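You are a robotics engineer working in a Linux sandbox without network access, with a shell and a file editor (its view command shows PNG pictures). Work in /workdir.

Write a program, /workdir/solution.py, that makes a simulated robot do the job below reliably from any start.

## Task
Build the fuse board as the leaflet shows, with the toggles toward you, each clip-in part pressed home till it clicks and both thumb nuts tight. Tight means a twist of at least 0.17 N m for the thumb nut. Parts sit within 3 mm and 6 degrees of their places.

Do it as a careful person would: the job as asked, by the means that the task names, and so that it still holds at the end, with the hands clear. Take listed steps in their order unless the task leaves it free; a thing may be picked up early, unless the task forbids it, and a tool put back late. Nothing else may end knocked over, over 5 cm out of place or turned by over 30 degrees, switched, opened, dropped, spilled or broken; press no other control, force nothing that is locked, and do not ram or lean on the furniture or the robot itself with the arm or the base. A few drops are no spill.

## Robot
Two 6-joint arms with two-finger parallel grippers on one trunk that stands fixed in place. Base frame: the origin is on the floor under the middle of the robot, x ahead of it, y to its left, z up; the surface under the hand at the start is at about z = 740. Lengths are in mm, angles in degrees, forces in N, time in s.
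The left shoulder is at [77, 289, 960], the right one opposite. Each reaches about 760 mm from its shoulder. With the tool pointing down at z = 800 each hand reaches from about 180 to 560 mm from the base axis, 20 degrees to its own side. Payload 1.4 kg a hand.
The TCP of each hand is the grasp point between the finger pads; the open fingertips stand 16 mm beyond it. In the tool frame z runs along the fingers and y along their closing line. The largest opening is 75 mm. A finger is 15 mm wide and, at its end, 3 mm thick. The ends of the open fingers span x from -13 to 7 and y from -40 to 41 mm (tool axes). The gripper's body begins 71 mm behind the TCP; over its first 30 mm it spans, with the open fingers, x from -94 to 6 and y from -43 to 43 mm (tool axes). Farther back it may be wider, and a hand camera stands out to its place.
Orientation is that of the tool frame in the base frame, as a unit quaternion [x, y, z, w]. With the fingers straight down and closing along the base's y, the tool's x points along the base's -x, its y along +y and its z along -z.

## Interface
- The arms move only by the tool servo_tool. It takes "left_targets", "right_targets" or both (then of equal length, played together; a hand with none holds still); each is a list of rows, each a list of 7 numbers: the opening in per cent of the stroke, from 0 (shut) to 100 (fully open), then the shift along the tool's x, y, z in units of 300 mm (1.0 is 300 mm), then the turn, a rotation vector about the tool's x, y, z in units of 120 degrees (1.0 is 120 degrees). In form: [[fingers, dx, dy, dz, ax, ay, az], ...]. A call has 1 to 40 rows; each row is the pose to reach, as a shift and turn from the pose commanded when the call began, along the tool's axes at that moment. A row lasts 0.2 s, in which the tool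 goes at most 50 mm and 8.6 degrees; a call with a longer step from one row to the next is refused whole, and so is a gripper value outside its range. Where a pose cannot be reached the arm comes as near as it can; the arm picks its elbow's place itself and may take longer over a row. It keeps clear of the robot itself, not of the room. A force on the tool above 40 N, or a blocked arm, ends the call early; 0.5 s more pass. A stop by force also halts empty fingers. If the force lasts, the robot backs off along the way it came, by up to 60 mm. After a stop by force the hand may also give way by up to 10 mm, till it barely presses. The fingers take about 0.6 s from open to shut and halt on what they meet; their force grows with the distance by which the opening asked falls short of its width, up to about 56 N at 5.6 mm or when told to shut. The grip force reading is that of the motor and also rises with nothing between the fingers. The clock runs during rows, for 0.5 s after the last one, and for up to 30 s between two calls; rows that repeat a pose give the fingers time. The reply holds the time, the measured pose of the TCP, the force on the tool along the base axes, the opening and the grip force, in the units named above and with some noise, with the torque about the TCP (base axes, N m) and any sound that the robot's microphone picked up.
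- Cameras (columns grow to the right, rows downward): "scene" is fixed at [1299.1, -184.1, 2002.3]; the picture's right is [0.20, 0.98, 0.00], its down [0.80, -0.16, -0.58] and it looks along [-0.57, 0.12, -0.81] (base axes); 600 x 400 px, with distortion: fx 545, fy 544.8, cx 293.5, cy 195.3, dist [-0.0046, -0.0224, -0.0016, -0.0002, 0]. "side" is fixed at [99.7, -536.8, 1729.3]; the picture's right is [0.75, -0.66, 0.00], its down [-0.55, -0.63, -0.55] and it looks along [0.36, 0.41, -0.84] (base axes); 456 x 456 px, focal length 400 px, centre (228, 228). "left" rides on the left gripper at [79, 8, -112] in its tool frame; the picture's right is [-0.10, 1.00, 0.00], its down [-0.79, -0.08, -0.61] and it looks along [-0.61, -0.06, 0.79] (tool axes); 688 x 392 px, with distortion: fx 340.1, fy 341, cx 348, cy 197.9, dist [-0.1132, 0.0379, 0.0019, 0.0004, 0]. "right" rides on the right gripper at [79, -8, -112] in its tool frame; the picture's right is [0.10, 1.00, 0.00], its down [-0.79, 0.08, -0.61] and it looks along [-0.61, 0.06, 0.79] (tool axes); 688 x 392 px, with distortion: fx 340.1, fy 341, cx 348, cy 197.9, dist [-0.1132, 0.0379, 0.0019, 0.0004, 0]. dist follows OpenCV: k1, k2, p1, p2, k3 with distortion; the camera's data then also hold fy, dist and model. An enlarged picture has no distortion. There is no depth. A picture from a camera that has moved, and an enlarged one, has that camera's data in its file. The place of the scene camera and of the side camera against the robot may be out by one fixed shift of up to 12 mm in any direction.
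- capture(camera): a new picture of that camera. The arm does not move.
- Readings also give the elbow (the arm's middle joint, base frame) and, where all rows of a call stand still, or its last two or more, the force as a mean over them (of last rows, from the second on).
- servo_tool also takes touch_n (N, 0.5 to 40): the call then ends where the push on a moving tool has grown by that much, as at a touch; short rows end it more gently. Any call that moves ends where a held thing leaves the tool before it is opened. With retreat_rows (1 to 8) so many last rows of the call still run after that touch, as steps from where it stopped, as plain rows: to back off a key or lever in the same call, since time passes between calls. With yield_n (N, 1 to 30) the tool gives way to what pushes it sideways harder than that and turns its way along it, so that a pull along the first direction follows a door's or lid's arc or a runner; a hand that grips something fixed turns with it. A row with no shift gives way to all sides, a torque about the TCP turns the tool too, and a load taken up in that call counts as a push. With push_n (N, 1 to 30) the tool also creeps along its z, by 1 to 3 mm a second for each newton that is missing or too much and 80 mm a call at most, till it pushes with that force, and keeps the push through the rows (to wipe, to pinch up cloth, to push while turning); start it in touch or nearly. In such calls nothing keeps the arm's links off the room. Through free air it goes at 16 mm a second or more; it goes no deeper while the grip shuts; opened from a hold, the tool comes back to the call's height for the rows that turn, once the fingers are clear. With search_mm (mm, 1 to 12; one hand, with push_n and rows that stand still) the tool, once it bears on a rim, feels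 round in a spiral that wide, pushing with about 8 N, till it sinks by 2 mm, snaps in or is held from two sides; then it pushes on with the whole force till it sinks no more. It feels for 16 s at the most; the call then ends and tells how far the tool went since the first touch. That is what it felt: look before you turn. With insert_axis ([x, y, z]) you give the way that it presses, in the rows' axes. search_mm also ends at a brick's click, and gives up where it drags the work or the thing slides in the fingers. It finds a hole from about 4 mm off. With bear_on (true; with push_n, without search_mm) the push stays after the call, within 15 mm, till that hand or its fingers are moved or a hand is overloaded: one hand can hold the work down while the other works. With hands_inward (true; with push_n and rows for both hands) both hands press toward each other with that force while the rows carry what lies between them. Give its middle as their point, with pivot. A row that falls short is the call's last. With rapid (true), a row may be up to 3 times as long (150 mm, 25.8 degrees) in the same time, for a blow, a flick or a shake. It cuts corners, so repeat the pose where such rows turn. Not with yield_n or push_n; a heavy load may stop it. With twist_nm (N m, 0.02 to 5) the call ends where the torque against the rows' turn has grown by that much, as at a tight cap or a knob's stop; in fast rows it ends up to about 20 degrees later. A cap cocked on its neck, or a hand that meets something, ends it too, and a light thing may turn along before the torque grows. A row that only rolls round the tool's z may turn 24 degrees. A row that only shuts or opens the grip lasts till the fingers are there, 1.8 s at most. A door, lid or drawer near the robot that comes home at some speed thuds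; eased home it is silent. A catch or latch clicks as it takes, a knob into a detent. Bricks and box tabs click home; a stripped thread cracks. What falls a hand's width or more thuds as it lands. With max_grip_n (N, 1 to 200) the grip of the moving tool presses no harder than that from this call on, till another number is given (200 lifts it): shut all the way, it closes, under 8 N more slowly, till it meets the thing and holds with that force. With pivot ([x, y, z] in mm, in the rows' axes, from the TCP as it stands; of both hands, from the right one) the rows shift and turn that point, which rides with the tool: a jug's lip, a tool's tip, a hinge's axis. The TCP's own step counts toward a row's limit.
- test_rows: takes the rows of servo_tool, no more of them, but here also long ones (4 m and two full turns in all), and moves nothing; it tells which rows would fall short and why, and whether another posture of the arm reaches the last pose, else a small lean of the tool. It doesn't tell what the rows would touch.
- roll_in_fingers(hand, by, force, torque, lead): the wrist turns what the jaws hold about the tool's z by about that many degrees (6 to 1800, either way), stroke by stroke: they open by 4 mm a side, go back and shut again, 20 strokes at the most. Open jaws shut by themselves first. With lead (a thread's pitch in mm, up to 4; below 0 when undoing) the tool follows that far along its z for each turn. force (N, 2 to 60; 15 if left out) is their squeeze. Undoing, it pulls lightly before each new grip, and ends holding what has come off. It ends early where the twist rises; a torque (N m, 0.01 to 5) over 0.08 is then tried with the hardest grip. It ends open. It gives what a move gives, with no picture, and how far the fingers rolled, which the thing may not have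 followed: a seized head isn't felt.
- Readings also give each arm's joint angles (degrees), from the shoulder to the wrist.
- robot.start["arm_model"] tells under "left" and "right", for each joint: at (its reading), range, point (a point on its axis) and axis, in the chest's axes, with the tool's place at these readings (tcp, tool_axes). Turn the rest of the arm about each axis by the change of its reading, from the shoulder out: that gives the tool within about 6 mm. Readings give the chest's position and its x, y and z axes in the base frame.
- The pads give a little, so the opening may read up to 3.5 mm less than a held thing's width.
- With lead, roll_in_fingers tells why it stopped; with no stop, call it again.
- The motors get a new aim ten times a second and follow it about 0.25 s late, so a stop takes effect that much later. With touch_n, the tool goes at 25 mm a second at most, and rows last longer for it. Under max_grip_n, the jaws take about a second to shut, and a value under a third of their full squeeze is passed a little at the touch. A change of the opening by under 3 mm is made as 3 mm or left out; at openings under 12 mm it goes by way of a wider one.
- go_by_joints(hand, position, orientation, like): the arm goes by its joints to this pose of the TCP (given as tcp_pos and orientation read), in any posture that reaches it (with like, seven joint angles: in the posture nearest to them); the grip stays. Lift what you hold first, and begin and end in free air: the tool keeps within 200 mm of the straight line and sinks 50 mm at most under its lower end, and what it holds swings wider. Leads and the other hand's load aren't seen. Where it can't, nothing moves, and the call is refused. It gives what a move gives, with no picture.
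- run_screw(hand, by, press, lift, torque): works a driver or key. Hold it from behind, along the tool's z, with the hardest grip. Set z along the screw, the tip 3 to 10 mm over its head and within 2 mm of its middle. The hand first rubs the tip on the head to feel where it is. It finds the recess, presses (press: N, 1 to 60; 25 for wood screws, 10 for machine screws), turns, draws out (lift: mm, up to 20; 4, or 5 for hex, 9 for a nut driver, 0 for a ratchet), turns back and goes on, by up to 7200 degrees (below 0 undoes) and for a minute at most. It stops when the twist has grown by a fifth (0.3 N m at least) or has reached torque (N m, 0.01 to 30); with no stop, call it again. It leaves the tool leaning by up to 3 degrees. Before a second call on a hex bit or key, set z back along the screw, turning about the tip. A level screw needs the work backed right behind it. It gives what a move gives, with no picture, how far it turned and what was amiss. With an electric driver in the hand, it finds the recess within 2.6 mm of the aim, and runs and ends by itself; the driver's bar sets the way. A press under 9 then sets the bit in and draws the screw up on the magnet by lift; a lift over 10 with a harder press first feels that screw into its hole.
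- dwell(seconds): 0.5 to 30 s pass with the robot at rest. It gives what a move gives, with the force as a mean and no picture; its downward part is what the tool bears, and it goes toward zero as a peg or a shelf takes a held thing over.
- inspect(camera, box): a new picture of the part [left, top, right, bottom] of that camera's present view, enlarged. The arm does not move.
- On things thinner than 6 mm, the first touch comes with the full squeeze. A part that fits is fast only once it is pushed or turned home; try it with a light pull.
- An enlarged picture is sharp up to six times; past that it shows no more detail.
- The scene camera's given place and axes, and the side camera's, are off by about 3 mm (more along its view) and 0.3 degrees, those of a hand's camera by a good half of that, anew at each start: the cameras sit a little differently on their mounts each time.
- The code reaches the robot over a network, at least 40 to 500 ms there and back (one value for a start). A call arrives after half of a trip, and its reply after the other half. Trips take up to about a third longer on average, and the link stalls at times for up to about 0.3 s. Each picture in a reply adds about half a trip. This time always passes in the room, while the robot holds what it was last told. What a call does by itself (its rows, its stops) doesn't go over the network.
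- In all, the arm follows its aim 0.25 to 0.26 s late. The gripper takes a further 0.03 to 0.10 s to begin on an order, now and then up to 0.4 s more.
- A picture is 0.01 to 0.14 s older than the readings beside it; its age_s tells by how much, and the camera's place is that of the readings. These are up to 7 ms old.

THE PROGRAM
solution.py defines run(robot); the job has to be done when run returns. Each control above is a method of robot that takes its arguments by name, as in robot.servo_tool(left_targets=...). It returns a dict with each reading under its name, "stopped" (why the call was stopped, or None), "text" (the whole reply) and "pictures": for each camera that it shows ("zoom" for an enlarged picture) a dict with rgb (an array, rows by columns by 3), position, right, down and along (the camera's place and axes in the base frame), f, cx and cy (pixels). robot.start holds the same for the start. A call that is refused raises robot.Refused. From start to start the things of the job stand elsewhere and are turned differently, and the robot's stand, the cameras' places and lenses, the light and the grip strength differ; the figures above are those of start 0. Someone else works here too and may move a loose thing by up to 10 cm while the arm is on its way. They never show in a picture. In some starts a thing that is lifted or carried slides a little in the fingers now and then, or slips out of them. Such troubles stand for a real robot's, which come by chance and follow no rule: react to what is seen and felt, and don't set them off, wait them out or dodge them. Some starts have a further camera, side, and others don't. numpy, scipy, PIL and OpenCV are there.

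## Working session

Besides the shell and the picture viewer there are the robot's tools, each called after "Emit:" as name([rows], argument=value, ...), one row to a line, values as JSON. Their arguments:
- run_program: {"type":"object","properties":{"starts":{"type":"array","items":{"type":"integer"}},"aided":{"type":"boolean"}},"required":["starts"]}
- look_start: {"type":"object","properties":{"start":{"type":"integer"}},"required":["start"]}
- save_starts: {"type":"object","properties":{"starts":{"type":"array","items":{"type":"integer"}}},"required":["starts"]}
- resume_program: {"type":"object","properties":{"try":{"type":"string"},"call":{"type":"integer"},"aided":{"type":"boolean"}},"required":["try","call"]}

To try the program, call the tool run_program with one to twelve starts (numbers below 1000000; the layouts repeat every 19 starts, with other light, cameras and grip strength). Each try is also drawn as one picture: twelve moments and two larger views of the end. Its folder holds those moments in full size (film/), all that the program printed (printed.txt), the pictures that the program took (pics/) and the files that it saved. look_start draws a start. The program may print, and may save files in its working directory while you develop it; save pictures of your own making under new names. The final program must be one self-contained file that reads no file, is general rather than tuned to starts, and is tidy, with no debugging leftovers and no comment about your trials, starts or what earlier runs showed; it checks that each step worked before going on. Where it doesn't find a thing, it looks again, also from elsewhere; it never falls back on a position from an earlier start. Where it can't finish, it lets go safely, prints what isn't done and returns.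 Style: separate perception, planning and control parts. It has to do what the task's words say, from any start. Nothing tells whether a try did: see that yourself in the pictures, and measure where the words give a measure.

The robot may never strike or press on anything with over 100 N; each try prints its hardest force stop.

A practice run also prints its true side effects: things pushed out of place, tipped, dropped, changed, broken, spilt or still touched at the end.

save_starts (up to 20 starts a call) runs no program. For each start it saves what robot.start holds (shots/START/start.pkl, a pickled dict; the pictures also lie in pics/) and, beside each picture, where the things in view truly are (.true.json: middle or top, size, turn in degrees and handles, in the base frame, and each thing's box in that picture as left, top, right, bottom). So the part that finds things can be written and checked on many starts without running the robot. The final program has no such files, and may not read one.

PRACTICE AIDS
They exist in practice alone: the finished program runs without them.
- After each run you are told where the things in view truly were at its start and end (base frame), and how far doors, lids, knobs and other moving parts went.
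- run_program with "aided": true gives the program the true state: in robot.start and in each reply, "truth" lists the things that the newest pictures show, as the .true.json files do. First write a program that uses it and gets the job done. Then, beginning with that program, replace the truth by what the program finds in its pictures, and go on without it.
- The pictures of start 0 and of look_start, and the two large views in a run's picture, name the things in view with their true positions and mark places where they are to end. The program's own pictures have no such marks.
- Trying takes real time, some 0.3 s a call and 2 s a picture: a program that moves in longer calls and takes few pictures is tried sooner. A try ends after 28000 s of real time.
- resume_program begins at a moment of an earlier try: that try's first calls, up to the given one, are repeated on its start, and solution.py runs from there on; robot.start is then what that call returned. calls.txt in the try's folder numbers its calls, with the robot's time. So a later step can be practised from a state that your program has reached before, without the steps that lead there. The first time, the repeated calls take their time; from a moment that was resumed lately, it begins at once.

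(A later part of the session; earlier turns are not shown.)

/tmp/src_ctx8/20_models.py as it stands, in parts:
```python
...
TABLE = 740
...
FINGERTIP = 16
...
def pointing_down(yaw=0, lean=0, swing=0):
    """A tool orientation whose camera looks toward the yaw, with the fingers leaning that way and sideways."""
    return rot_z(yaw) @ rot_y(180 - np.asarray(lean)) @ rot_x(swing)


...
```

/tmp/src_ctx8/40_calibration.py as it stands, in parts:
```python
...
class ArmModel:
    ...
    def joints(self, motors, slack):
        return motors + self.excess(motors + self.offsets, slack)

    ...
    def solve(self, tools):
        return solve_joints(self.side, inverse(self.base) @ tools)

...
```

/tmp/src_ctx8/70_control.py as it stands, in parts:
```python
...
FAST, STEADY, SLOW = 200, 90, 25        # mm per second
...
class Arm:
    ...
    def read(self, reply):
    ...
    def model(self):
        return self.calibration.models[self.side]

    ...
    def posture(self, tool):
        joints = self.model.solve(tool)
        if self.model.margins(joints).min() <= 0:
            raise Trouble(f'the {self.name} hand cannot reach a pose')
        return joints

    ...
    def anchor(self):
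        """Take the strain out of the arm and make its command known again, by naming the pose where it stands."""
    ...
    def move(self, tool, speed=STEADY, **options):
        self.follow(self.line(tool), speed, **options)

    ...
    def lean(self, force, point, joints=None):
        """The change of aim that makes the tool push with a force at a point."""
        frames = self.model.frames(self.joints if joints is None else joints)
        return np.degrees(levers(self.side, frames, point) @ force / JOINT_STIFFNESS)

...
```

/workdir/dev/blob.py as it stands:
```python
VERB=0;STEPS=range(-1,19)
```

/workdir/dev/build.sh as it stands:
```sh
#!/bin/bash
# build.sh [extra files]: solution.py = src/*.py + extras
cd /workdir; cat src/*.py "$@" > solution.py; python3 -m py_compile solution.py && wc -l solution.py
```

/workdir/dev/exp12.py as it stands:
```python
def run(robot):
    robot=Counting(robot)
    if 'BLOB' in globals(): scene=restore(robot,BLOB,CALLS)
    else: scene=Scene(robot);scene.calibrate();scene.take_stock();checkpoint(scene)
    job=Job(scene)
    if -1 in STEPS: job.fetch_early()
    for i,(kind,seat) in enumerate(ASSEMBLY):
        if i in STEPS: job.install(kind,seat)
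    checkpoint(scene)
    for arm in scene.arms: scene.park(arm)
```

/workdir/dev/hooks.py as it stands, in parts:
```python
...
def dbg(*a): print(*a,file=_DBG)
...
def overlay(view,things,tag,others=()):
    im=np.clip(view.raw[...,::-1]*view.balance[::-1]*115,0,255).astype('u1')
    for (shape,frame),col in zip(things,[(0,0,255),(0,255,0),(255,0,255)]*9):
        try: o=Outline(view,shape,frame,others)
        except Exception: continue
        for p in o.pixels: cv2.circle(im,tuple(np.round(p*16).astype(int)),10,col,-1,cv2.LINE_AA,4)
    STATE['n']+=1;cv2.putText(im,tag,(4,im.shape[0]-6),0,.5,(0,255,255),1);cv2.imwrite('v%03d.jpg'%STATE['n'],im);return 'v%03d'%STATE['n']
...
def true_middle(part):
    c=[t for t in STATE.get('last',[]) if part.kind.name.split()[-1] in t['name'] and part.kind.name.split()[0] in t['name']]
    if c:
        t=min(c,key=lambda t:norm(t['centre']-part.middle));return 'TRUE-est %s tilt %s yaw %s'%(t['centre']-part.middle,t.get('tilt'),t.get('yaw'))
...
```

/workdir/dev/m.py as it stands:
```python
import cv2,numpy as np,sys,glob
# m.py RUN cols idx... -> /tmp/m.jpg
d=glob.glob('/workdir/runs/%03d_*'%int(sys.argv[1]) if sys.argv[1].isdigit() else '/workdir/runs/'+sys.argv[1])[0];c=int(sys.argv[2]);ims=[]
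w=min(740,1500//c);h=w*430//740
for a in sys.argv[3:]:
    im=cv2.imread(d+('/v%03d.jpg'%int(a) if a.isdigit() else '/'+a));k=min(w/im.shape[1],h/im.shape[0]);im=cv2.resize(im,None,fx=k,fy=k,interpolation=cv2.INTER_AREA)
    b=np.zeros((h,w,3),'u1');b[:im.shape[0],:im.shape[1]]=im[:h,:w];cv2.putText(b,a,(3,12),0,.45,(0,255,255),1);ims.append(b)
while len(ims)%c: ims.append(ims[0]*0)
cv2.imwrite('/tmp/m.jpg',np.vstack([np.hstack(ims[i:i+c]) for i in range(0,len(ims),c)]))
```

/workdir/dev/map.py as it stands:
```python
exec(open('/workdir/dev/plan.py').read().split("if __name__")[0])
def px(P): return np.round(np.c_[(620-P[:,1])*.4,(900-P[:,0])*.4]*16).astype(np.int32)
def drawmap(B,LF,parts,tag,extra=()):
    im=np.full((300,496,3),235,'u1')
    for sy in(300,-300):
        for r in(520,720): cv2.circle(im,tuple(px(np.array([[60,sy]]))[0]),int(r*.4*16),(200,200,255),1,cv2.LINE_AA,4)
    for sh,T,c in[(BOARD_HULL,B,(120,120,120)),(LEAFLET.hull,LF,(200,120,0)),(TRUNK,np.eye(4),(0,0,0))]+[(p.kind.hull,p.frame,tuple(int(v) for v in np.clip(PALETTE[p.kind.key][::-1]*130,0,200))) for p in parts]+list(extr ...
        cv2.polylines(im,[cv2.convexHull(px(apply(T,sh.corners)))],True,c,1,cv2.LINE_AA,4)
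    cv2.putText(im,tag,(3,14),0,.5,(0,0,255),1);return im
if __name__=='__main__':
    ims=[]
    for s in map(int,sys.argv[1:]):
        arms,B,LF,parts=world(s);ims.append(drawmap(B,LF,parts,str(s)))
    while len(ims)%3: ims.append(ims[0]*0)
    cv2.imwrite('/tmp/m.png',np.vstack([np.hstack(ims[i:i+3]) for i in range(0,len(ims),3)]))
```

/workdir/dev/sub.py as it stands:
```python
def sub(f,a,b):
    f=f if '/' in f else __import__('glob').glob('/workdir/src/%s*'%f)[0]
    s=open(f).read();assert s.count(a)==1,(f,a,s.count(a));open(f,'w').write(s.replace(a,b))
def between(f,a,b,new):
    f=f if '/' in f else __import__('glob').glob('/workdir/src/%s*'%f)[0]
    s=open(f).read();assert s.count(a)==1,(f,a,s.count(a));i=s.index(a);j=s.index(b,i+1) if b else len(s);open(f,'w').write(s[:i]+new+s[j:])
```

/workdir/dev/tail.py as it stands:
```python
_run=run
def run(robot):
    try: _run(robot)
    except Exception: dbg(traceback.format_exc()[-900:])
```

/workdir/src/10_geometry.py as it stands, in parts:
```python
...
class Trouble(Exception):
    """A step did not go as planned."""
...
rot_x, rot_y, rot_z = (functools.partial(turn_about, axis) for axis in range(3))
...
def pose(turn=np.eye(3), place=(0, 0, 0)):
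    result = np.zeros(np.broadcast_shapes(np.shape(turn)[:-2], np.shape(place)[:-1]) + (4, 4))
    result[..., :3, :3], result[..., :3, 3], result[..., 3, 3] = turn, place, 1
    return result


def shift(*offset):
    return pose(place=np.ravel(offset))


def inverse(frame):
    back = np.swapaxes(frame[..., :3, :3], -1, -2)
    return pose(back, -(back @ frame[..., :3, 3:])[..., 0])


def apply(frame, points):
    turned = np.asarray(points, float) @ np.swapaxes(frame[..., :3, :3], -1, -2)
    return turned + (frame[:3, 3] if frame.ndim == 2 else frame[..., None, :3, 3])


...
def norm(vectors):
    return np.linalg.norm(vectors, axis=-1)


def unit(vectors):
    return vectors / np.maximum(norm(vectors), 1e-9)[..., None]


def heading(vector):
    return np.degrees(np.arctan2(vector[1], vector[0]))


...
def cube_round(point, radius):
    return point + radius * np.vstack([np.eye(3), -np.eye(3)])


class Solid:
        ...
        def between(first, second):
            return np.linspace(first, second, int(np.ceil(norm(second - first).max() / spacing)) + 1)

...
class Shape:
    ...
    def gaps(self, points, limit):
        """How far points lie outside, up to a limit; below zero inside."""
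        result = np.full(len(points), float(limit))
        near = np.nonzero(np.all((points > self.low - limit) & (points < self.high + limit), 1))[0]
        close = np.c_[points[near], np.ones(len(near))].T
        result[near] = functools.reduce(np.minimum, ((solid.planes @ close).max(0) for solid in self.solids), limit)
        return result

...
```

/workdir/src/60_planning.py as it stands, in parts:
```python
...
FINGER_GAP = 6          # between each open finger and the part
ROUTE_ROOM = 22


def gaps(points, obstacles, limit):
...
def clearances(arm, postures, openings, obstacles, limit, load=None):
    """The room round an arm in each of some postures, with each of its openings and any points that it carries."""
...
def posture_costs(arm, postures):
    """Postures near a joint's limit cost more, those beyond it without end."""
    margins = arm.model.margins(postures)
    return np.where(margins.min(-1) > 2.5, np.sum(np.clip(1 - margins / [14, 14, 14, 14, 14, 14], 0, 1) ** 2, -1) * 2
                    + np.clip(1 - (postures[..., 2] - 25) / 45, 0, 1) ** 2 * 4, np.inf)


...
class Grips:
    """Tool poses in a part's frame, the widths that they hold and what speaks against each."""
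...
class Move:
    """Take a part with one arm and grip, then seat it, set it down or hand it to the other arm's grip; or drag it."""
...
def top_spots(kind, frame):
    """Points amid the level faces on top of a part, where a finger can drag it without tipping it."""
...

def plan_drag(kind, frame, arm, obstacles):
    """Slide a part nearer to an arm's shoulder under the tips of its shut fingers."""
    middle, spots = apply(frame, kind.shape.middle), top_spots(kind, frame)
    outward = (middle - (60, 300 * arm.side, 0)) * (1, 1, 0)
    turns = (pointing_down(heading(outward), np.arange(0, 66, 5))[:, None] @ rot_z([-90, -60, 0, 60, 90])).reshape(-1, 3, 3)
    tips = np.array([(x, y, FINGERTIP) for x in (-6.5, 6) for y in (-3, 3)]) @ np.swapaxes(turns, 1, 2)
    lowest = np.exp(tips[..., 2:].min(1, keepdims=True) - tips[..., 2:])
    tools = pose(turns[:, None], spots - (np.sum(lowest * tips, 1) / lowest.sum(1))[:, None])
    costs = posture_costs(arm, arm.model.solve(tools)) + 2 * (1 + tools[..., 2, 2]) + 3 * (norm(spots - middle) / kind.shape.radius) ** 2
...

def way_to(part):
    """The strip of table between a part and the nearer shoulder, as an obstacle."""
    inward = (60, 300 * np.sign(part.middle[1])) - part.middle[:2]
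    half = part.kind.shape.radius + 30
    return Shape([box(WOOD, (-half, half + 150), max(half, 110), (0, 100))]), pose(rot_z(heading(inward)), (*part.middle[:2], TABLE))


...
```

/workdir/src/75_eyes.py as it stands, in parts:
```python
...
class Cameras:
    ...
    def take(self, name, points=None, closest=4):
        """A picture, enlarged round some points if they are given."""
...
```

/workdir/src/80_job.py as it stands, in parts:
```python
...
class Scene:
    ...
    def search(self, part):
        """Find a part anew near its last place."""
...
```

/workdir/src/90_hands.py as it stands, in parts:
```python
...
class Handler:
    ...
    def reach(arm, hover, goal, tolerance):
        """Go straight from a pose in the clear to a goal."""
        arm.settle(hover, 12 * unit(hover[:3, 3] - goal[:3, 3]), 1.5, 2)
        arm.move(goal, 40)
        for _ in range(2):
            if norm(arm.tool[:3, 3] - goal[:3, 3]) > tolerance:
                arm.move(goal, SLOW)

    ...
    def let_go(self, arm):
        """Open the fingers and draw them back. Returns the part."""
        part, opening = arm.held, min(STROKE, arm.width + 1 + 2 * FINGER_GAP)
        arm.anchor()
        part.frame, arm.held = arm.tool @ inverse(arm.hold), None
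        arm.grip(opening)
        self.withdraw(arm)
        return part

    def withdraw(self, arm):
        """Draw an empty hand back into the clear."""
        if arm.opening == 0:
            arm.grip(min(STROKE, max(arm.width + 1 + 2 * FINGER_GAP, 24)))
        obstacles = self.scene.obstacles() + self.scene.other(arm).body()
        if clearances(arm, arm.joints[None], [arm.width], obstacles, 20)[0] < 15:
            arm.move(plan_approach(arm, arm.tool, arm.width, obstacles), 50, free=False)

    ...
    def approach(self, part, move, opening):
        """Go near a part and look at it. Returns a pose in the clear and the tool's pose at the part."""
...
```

View /tmp/m.jpg

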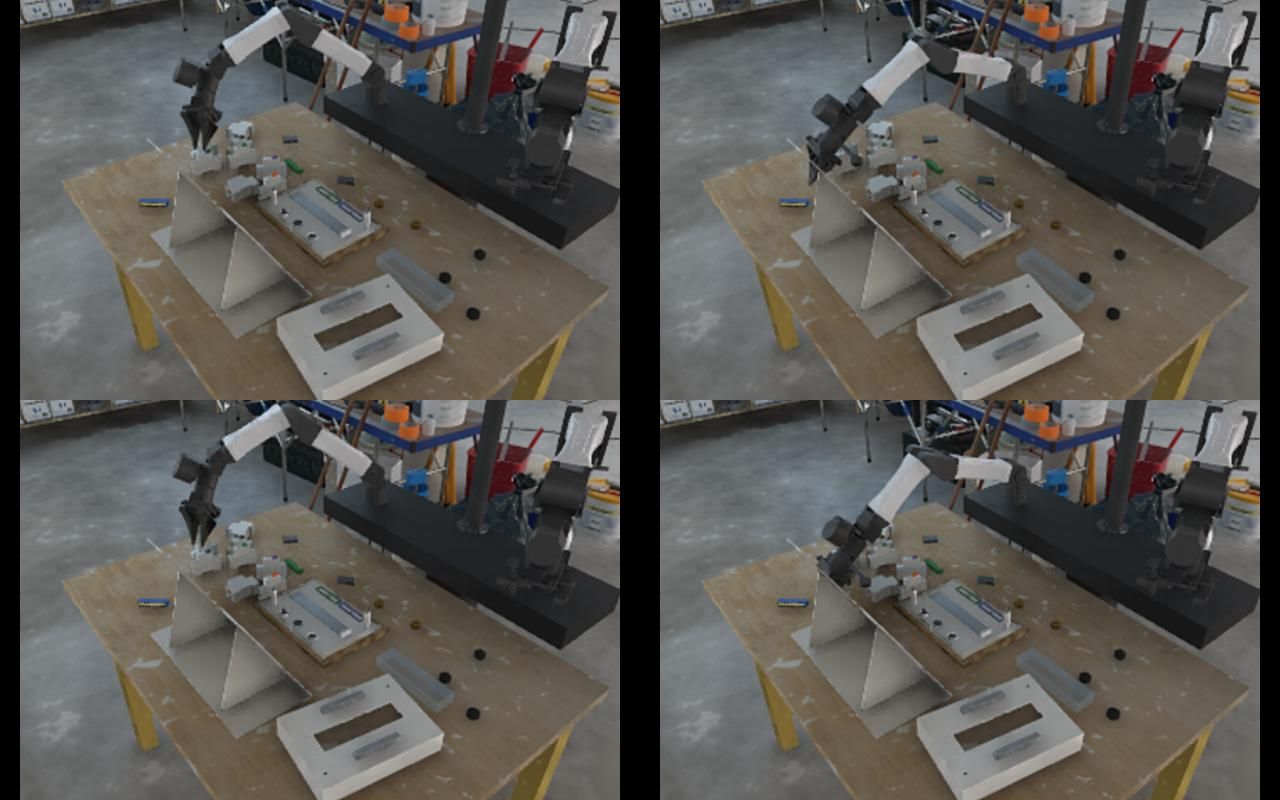

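```bash
cd /workdir; cat dev/resume.py; cat > dev/exp15.py <<'E'
def snap(scene,part,tag):
    for n in scene.cameras.fixed[:1]:
        v=scene.cameras.take(n,cube_round(part.middle,60),6);overlay(v,[(part.kind.shape,part.frame)],tag)
    a=scene.arms[1];v=scene.cameras.take(a.name,cube_round(part.middle,60),3);dbg('snap',tag,overlay(v,[(part.kind.shape,part.frame)],tag),'tip in part',apply(inverse(part.frame)@a.tool,FINGERTIP*Z),a.reply[a.name+'_ft_force'],a.joints.round(1),true_middle(part))
def drag(self, part, move):
    arm, slide = move.arm, move.goal[:3, 3] - move.start[:3, 3]
    hover, touch = self.approach(part, move, 0)
    self.reach(arm, hover, shift(5 * Z) @ touch, 3)
    snap(self.scene,part,'above')
    for share, speed in ((0, SLOW), (.15,40),(.5, 40), (1, 40)):
        tool = shift(share * slide) @ touch
        push = arm.lean(-5 * Z + 3 * unit(share * slide), apply(tool, FINGERTIP * Z), arm.posture(tool))
        arm.move(tool, speed, free=False, push=push)
        snap(self.scene,part,'s%.2f'%share)
    arm.anchor()
    arm.move(shift(25 * Z) @ arm.tool, 50, free=False)
    raise RuntimeError
Handler.drag=drag
E
python3 dev/resume.py runs/045_start14/ck80.pkl "VERB=1;STEPS=[0]"; dev/build.sh dev/hooks.py dev/exp12.py dev/exp15.py dev/blob.py dev/tail.py
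```

```text
import sys,pickle,zlib,base64,numpy as np,cv2
# resume.py runs/NNN/ckN.pkl [python lines] -> dev/blob.py
st=pickle.load(open(sys.argv[1],'rb'))
for d in st['wide'].values(): d['png']=cv2.imencode('.png',np.zeros((4,4,3),'u1'))[1]
n=int(sys.argv[1].split('ck')[-1][:-4])
open('/workdir/dev/blob.py','w').write('BLOB=%r\nCALLS=%d\n'%(base64.b85encode(zlib.compress(pickle.dumps(st))),n)+'\n'.join(sys.argv[2:])+'\n')
2544 solution.py
```

Emit:
resume_program(try="045_start14", call=80, aided=true)

```text
start 14: the program ran to its end; ended at 184 s after 24 calls; force stops 0; side effects: none; picture: runs/046_start14/film.png
truly, at the start (base frame, mm): fuse board hood middle [671.0, 312.0, 772.0], turned -10.0 degrees; red toggle main switch middle [580.0, -283.0, 758.0], turned -88.0 degrees; blue toggle safety switch middle [420.0, -555.0, 758.0], turned -53.0 degrees; green toggle breaker middle [502.0, -398.0, 776.0], turned -97.0 degrees; orange toggle breaker middle [521.0, -212.0, 776.0], turned -89.0 degrees; black toggle breaker middle [484.0, -441.0, 776.0], turned -93.0 degrees; black toggle breaker middle [604.0, -434.0, 776.0], turned -100.0 degrees; purple toggle breaker middle [470.0, -290.0, 776.0], turned -117.0 degrees; yellow toggle breaker middle [577.0, -492.0, 776.0], turned -85.0 degrees; end stop middle [301.0, -432.0, 745.0], turned 59.0 degrees; end stop middle [317.0, -139.0, 745.0], turned -136.0 degrees; blue terminal bar middle [803.0, -370.0, 747.0], turned 140.0 degrees; green terminal bar middle [387.0, -292.0, 747.0], turned -95.0 degrees; cable grommet middle [399.0, 303.0, 752.0], turned 0.0 degrees; cable grommet middle [436.0, 412.0, 752.0], turned -1.0 degrees; cable grommet middle [274.0, 302.0,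 752.0], turned 154.0 degrees
truly, at the end (base frame, mm): fuse board hood middle [671.0, 312.0, 772.0], turned -10.0 degrees; red toggle main switch middle [580.0, -283.0, 758.0], turned -88.0 degrees; blue toggle safety switch middle [420.0, -555.0, 758.0], turned -53.0 degrees; green toggle breaker middle [502.0, -398.0, 776.0], turned -97.0 degrees; orange toggle breaker middle [521.0, -212.0, 776.0], turned -89.0 degrees; black toggle breaker middle [484.0, -441.0, 776.0], turned -93.0 degrees; black toggle breaker middle [604.0, -434.0, 776.0], turned -100.0 degrees; purple toggle breaker middle [470.0, -290.0, 776.0], turned -117.0 degrees; yellow toggle breaker middle [577.0, -492.0, 776.0], turned -85.0 degrees; end stop middle [301.0, -432.0, 745.0], turned 59.0 degrees; end stop middle [317.0, -139.0, 745.0], turned -136.0 degrees; blue terminal bar middle [794.0, -381.0, 752.0], turned 134.0 degrees; green terminal bar middle [387.0, -292.0, 747.0], turned -95.0 degrees; cable grommet middle [399.0, 303.0, 752.0], turned 0.0 degrees; cable grommet middle [436.0, 412.0, 752.0], turned -1.0 degrees; cable grommet middle [274.0, 302.0, 752.0], turned 154.0 degrees
```

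```bash
cd /workdir; cut -c1-220 runs/046*/dbg.txt | head -20; python3 dev/m.py 046 4 2 3 4 5 6 7 8 9
```

```text
CHECKPOINT 80 t 0
STEP 0 blue terminal bar
MOVE blue terminal bar right drag 41.0 at [ 802. -371.] grip [ 1.9 16.5 -2.6] [-0.8 -0.4  0.5] [-0.5  0.  -0.8] 0 goal [ 771.  -399.6  746.9] 1s
      match right 0.60 n304 [ 2.7  3.1 -1.8 -0.3 -0.1 -2.4] v001
      match right 0.24 n544 [-3.3 -3.3 -1.5 -0.4  0.1 -2. ] v002
    settle 2 [-0.7 -0.7 -0.2  0.   0.2  0.2]
    reach [-1.3  1.   0.9  0.1 -0.1 -0.1] q [ -1.  94.  28.  -7.  95. -87.]
snap above v004 tip in part [-9.1 13.7  6.3] [-7.2, 1.3, 2.6] [ -1.3  93.2  30.1  -7.6  95.4 -87.4] TRUE-est [ 0.6 -1.2  0.5] tilt 90 yaw 140.0
snap s0.00 v006 tip in part [-6.3  5.7  4.8] [-5.1, 0.3, 8.4] [ -1.3  93.3  30.3  -6.5  95.1 -87.4] TRUE-est [ 0.6 -1.2  0.5] tilt 90 yaw 140.0
snap s0.15 v008 tip in part [-10.    6.2  -7.9] [4.9, 1.6, 3.5] [ -2.2  90.6  35.9  -9.5  95.1 -87.5] TRUE-est [-0.4 -1.2  1.5] tilt 85 yaw 140.0
snap s0.50 v010 tip in part [ -7.2  -6.7 -26.1] [7.3, 0.8, 0.3] [ -3.1  88.2  42.5 -11.6  95.8 -87.7] TRUE-est [ -8.4 -12.2   5.5] tilt 0 yaw 134.0
snap s1.00 v012 tip in part [ -1.8  -6.7 -35.2] [8.9, 1.3, 0.3] [ -3.8  84.3  51.1 -16.6  94.1 -88. ] TRUE-est [ -8.4 -12.2   5.5] tilt 0 yaw 134.0
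    anchor [8.9, 1.3, 0.3] clicks 0
Traceback (most recent call last):
  File "solution.py", line 2543, in run
    try: _run(robot)
         ~~~~^^^^^^^
  File "solution.py", line 2517, in run
    if i in STEPS: job.install(kind,seat)
                   ~~~~~~~~~~~^^^^^^^^^^^
```

View /tmp/m.jpg

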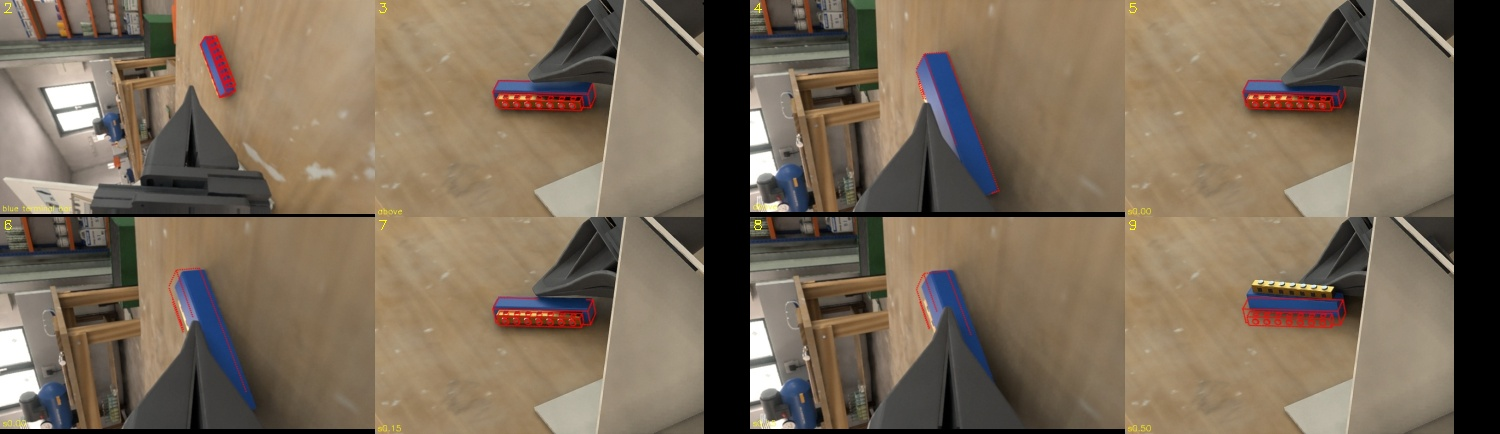

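```bash
cd /workdir; cat dev/plan.py; python3 dev/map.py 14 15 16 9; sed -n 225,303p src/20_models.py
```

```text
exec(open('/workdir/dev/tools.py').read())
KN={k.name:k for k in KINDS+[LEAFLET]}
class FA:
    def __init__(s,name,model): s.name=name;s.side=SIDES[name];s.model=model;s.home=solve_joints(s.side,pose(pointing_down(20*s.side),(290,400*s.side,985)));s.joints=s.home;s.opening=75;s.held=None
def world(s):
    L=pickle.load(open(f'dev/data/{s}.pkl','rb'));_,B,vals=L[-1];C=Calibration(B);models,_=C.unpack(vals)
    F=[(KN[n],T) for n,T in pickle.load(open(f'dev/data/found{s}.pkl','rb'))]
    return [FA(n,models[SIDES[n]]) for n in SIDES],B,F[0][1],[Part(k,T) for k,T in F[1:]]
def fake(s):
    arms,B,LF,parts=world(s);S=Scene.__new__(Scene);S.calibration=Calibration(B);S.arms=arms;S.leaflet=LF;S.parts=parts;return S
if __name__=='__main__':
  for s in map(int,sys.argv[1:]):
    S=fake(s);P=Planner(S);t0=time.time();txt=[];nm=lambda k:k.name[:2]+k.name.split()[-1][:2];QUICK=os.environ.get('QUICK')
    def do(m,p,kind):
        a=m.action;r='%s%s%s%.0f'%('' if p.kind is kind else '[%s]'%nm(p.kind),m.arm.name[0].upper(),'G' if a=='drag' else a.split()[-1][0],m.cost)
        if a=='drag': r+='(%d,%d)'%tuple((m.goal-m.start)[:2,3])
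        p.frame=m.goal;p.seated=a=='seat'
        for arm in S.arms: arm.held=None
        if a=='hand over':
            t=S.other(m.arm);t.held,t.hold,t.width,t.tool=p,m.second_grip.tools,m.second_grip.widths-1,m.goal@m.second_grip.tools
        return r
    for part in S.loose():
        line=''
        for it in range(8):
            if not P.shut_in(part): break
            m,p=P.free(part)
            if not m: line+='FAIL';break
            line+=do(m,p,part.kind)
        if line: txt.append('early '+nm(part.kind)+':'+line)
    for kind,seat in ASSEMBLY:
        line=nm(kind)+':'
        if not S.loose(kind): txt.append(line+'absent');continue
        easy=[p for p in S.loose(kind) if QUICK and min([o.grips.costs.min() for o in P.takings(p,S.obstacles(p))],default=99)<7]
        if easy: easy[0].frame=S.board@seat;easy[0].seated=True;continue
        for it in range(8):
            m,p=P.toward_seat(kind,seat)
            if not m: p=S.loose(kind)[0];line+='FAIL(%d,%d)'%tuple(p.middle[:2]);p.frame=S.board@seat;p.seated=True;break
            line+=do(m,p,kind)
            if m.action=='seat': break
        txt.append(line)
    print(s,' '.join(txt),'%.0fs'%(time.time()-t0),flush=True)
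        prism(paint, [(-17, 65.5), (-6.2, 65.5), (-14, 72.8), (-17.9, 71.3)], 0, 3 - half, half - 3)]
    for side, x in itertools.product((-1, 1), (0,) if poles == 1 else (-9, 9)):
        solids += [disc(DARK, x, side * 33, 3.6, (43.7, 43.8), 14), disc(STEEL, x, side * 33, 2.7, (43.7, 43.9), 14),
                   box(DARK, (x - 4, x + 4), (side * 42, side * 42.1), (17.6, 27.9))]
    hull = [box(WHITE, half, (s * 17.8, s * 42), (0, 6)) for s in (-1, 1)] + body
    hull += [box(paint, half - 3, (-18, -6), (65.5, 73))]
    faces = [Faces((0, 0, 54.6), Y, 45, X, (half, 10.9)), Faces((0, 0, 48), X, 2 * half, Y, (22.5, 17.5)),
             Faces((0, 0, 25), X, 2 * half, Y, (42, 18.5))]
    faces += [Faces((0, s * 32, 21.85), Z, 43.7, X, (half - 1, 9.5)) for s in (-1, 1)]
    return Kind(name, paint, Shape(solids), Shape(hull), faces, [UPRIGHT, *ON_FLANK], poles)


def end_stop():
    body = box(SLATE, 4.9, 24, (6, 36))
    hull = [body] + [box(SLATE, 4.9, (s * 17.8, s * 24), (0, 6)) for s in (-1, 1)]
    faces = [Faces((0, 0, 19), Y, 48, Z, (17, 4.9)), Faces((0, 0, 21), X, 9.8, Y, (24, 15)), Faces((0, 0, 21), Z, 30, Y, (16, 4.9))]
    return Kind('end stop', SLATE, Shape([body] + rail_feet(SLATE, 4.9, 24, .3)), Shape(hull), faces, [UPRIGHT, ON_FLANK[0]], .15, (0, 180))


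def terminal_bar(name, paint):
    hull = [box(paint, 40, 7, (0, 16)), box(BRASS, 34.7, 4.45, (16, 23.3))]
    holes = [box(DARK, (k * 9.4 - 1.9, k * 9.4 + 1.9), 4.55, (17.5, 21.4)) for k in range(-3, 4)]
    screws = [disc(STEEL, k * 9.4, 0, 2.5, (23.3, 24), 8) for k in range(-3, 4)]
    faces = [Faces((0, 0, 8), Y, 14, X, (40, 8)), Faces((0, 0, 11.8), Z, 23.6, X, (34.7, 5))]
    return Kind(name, paint, Shape(hull + holes + screws), Shape(hull), faces, [UPRIGHT, rot_x(90)], .5, (0, 180))


def round_faces(radius, low, high):
    return [Faces((0, 0, (low + high) / 2), Y, 2 * radius, X, (3, (high - low) / 2))]


def grommet():
    solids = [disc(DARK, 0, 0, r, z) for r, z in ((10, (0, 6)), (14, (6, 15.8)), (10.2, (15.8, 19)), (7, (19, 22)), (4, (22, 25)))]
    hull = [disc(DARK, 0, 0, r, z, 12) for r, z in ((10, (0, 6)), (14, (6, 16)), (9, (16, 25)))]
    return Kind('grommet', DARK, Shape(solids), Shape(hull), round_faces(14, 6, 16), [UPRIGHT], .1, ALL_ROUND)


def thumb_nut():
    solids = [disc(BRASS, 0, 0, 12.1, (0, 12)), disc(DARK, 0, 0, 3.25, (-.1, 12.1), 12)]
    return Kind('thumb nut', BRASS, Shape(solids), Shape([disc(BRASS, 0, 0, 12, (0, 12), 12)]), round_faces(12, 0, 12), [UPRIGHT], .3, ALL_ROUND, 25)


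def hood():
    top = (47.5, 50)
    handles = [box(GREY, 49.5, (s * 56.7, s * 69.4), (50, 64)) for s in (-1, 1)]
    solids = walls(WHITE, 0, 0, 135, 95, 2.5, (0, 50)) + handles + [disc(DARK, *place, 3.8, (50, 50.1), 14) for place in STUDS]
    solids += [plate for s in (-1, 1) for plate in (box(WHITE, 135, (s * 23, s * 95), top), box(WHITE, (s * 90.5, s * 135), 95, top))]
    faces = [Faces((0, s * 63.05, 57), Y, 12.7, X, (49.5, 7)) for s in (-1, 1)]
    return Kind('hood', GREY, Shape(solids), Shape([box(WHITE, 135, 95, (0, 50))] + handles), faces, [UPRIGHT], 3, (0, 180))


def clear_cover():
    shape = Shape([box(CLEAR, 92.5, 25.7, (0, 28.5))])
    return Kind('clear cover', CLEAR, shape, shape, [Faces((0, 0, 14), Y, 51.4, X, (92, 14))], [UPRIGHT], .5, (0, 180), 20)


def leaflet():
    """The leaflet on its stand; the origin is the middle of its lower edge."""
    shape = Shape([box(WHITE, 210, (0, 4), (0, 299)).moved(pose(rot_x(-25))), box(WHITE, 210, (0, 180), (0, 3))])
    hull = Shape([prism(WHITE, [(-6, 0), (122, 278), (135, 278), (186, 0)], 0, -216, 216)])
    return Kind('leaflet', WHITE, shape, hull, [], [UPRIGHT], 0)


LEAFLET = leaflet()
BLUE_BAR, GREEN_BAR = terminal_bar('blue terminal bar', BLUE), terminal_bar('green terminal bar', GREEN)
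RED_SWITCH, BLUE_SWITCH = module('red main switch', RED, 2), module('blue safety switch', BLUE, 2)
GREEN_BREAKER, ORANGE_BREAKER, BLACK_BREAKER, PURPLE_BREAKER, YELLOW_BREAKER = (
    module(f'{name} breaker', paint, 1) for name, paint in
    (('green', GREEN), ('orange', ORANGE), ('black', DARK), ('purple', PURPLE), ('yellow', YELLOW)))
END_STOP, GROMMET, NUT, HOOD, COVER = end_stop(), grommet(), thumb_nut(), hood(), clear_cover()

# The leaflet's steps in their order: each part and its seat on the board.
RAIL_ROW = ((END_STOP, -95), (RED_SWITCH, -72), (BLUE_SWITCH, -36), (GREEN_BREAKER, -9), (ORANGE_BREAKER, 9),
            (BLACK_BREAKER, 27), (BLACK_BREAKER, 45), (PURPLE_BREAKER, 63), (YELLOW_BREAKER, 81), (END_STOP, 95))
ASSEMBLY = ([(BLUE_BAR, shift(*SOCKETS[BLUE], PLATE)), (GREEN_BAR, shift(*SOCKETS[GREEN], PLATE))]
            + [(GROMMET, shift(*place, PLATE)) for place in GROMMET_HOLES]
            + [(kind, shift(x, 0, RAIL_SEAT)) for kind, x in RAIL_ROW]
            + [(HOOD, shift(0, 0, PLATE))] + [(NUT, shift(*place, HOOD_TOP + 2)) for place in STUDS]
            + [(COVER, shift(0, 0, HOOD_TOP))])
```

View /tmp/m.png

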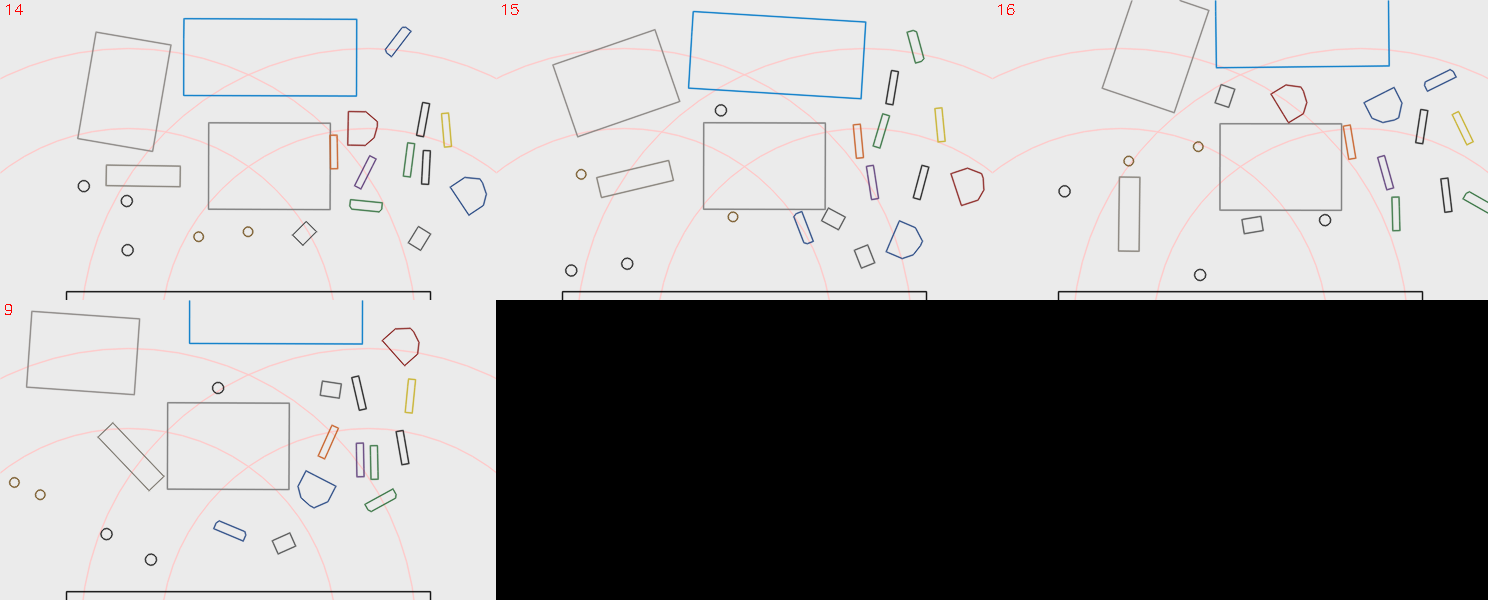

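```bash
cd /workdir; ls -l --time-style=full-iso runs/045_start7/dbg.txt runs/045_start7/ck8*.pkl runs/045_start0/dbg.txt | cut -c30-; head -30 src/10_geometry.py; python3 - <<'E'
exec(open('dev/sub.py').read())
between('60',"def plan_drag(","def way_to(",'''def tipping_margins(kind, frame, spots, way):
    """How far inside a part's footing a slanting push at each of some spots is aimed."""
    corners = apply(frame, kind.hull.corners)
    edges = ConvexHull(corners[corners[:, 2] < corners[:, 2].min() + 2, :2]).equations
    aims = spots + TABLE_FRICTION * (spots[:, 2:] - TABLE) * way
    return -np.max(aims[:, :2] @ edges[:, :2].T + edges[:, 2], 1)


def plan_drag(kind, frame, arm, obstacles):
    """Slide a part nearer to an arm's shoulder under the tips of its shut fingers."""
    middle, spots = apply(frame, kind.shape.middle), top_spots(kind, frame)
    outward = (middle - (60, 300 * arm.side, 0)) * (1, 1, 0)
    turns = (pointing_down(heading(outward), np.arange(0, 66, 5))[:, None] @ rot_z([-90, -60, 0, 60, 90])).reshape(-1, 3, 3)
    tips = np.array([(x, y, FINGERTIP) for x in (-6.5, 6) for y in (-3, 3)]) @ np.swapaxes(turns, 1, 2)
    lowest = np.exp(tips[..., 2:].min(1, keepdims=True) - tips[..., 2:])
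    tools = pose(turns[:, None], spots - (np.sum(lowest * tips, 1) / lowest.sum(1))[:, None])
    costs = posture_costs(arm, arm.model.solve(tools)) + 2 * (1 + tools[..., 2, 2]) + 3 * (norm(spots - middle) / kind.shape.radius) ** 2
    order = np.argsort(costs, axis=None)[:np.isfinite(costs).sum()]
    order = order[::len(order) // 600 + 1]
    tools, costs, spots = tools.reshape(-1, 4, 4)[order], costs.ravel()[order], spots[order % max(len(spots), 1)]

    def fitting(chosen, slide):
        postures = arm.model.solve(shift(slide + 4 * Z) @ tools[chosen])
        able = np.isfinite(posture_costs(arm, postures))
        able[able] = clearances(arm, postures[able], [0], obstacles + [(kind.hull, shift(slide) @ frame)], 4) > 2
        return chosen[able]

    starts = fitting(np.arange(len(tools)), 0 * Z)
    slides = (np.arange(30, 151, 30)[:, None, None] * (rot_z(np.arange(-90, 91, 10)) @ -unit(outward))).reshape(-1, 3)
    gains = norm(outward) - np.maximum(norm(outward + slides), 520) - .05 * norm(slides)
    skin = apply(frame, kind.skin)
    needed = min(gaps(skin, obstacles, 14).min() - 1, 12)
    for slide in slides[np.argsort(-gains)[:np.sum(gains > 12) * (len(starts) > 0)]]:
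        steps, margins = np.linspace(0, slide, 7)[1:], tipping_margins(kind, frame, spots, unit(slide))
        totals = costs - np.minimum(margins, 12) / 2
        chosen = starts[margins[starts] > 4.5]
        if len(chosen) and gaps(skin + steps[:, None], obstacles, 14).min() > needed:
            chosen = functools.reduce(fitting, steps[1::2], chosen[np.argsort(totals[chosen])[:60]])
            if len(chosen):
                grip = Grips(inverse(frame) @ tools[chosen[0]], 0, costs[chosen[0]])
                return Move(grip.costs + norm(outward + slide) / 20, 'drag', arm, grip, frame, shift(slide) @ frame)
    return None


''')
sub('60',"ROUTE_ROOM = 22\n","ROUTE_ROOM = 22\nTABLE_FRICTION = .7\n")
sub('90',"self.reach(arm, hover, shift(5 * Z) @ touch, 3)","self.reach(arm, hover, shift(3.5 * Z) @ touch, 2.5)")
sub('90',"""        self.withdraw(arm)
        self.scene.search(part)
""","""        self.withdraw(arm)
        self.scene.search(part)
        if norm((part.middle - apply(move.start, part.kind.shape.middle))[:2]) < 10:
            raise Trouble(f'the {part.kind.name} did not follow the fingers')
""")
E
grep -n ConvexHull src/*.py | head -3; cat dev/par.sh
```

```text
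517 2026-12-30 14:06:47.963135774 +0000 runs/045_start0/dbg.txt
011 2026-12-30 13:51:10.811302913 +0000 runs/045_start7/ck82.pkl
341 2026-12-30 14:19:15.054874784 +0000 runs/045_start7/ck848.pkl
337 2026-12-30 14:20:10.225983725 +0000 runs/045_start7/ck877.pkl
341 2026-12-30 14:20:34.503885748 +0000 runs/045_start7/ck887.pkl
948 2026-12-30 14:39:39.364987409 +0000 runs/045_start7/dbg.txt
import functools
import itertools
from dataclasses import dataclass, field

import cv2
import numpy as np
from scipy.spatial.transform import Rotation


class Trouble(Exception):
    """A step did not go as planned."""


class Lost(Trouble):
    """A part is not where it was thought to be."""

    def __init__(self, part, how):
        super().__init__(f'the {part.kind.name} {how}')
        self.part = part


# ======================================================================================
# Geometry. Lengths are in mm, angles in degrees, poses are 4 x 4 matrices.
# ======================================================================================

X, Y, Z = np.eye(3)


def turn_about(axis, angle):
    """Rotation about the axis with this index; an array of angles gives an array of rotations."""
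src/60_planning.py:357:    edges = ConvexHull(corners[corners[:, 2] < corners[:, 2].min() + 2, :2]).equations
#!/bin/bash
export OMP_NUM_THREADS=1 OPENBLAS_NUM_THREADS=1
(python3 $1 1 0 3 4 7 8 > /tmp/l1.txt 2>&1 & python3 $1 9 10 14 15 17 > /tmp/l2.txt 2>&1; wait); cat /tmp/l1.txt /tmp/l2.txt
```

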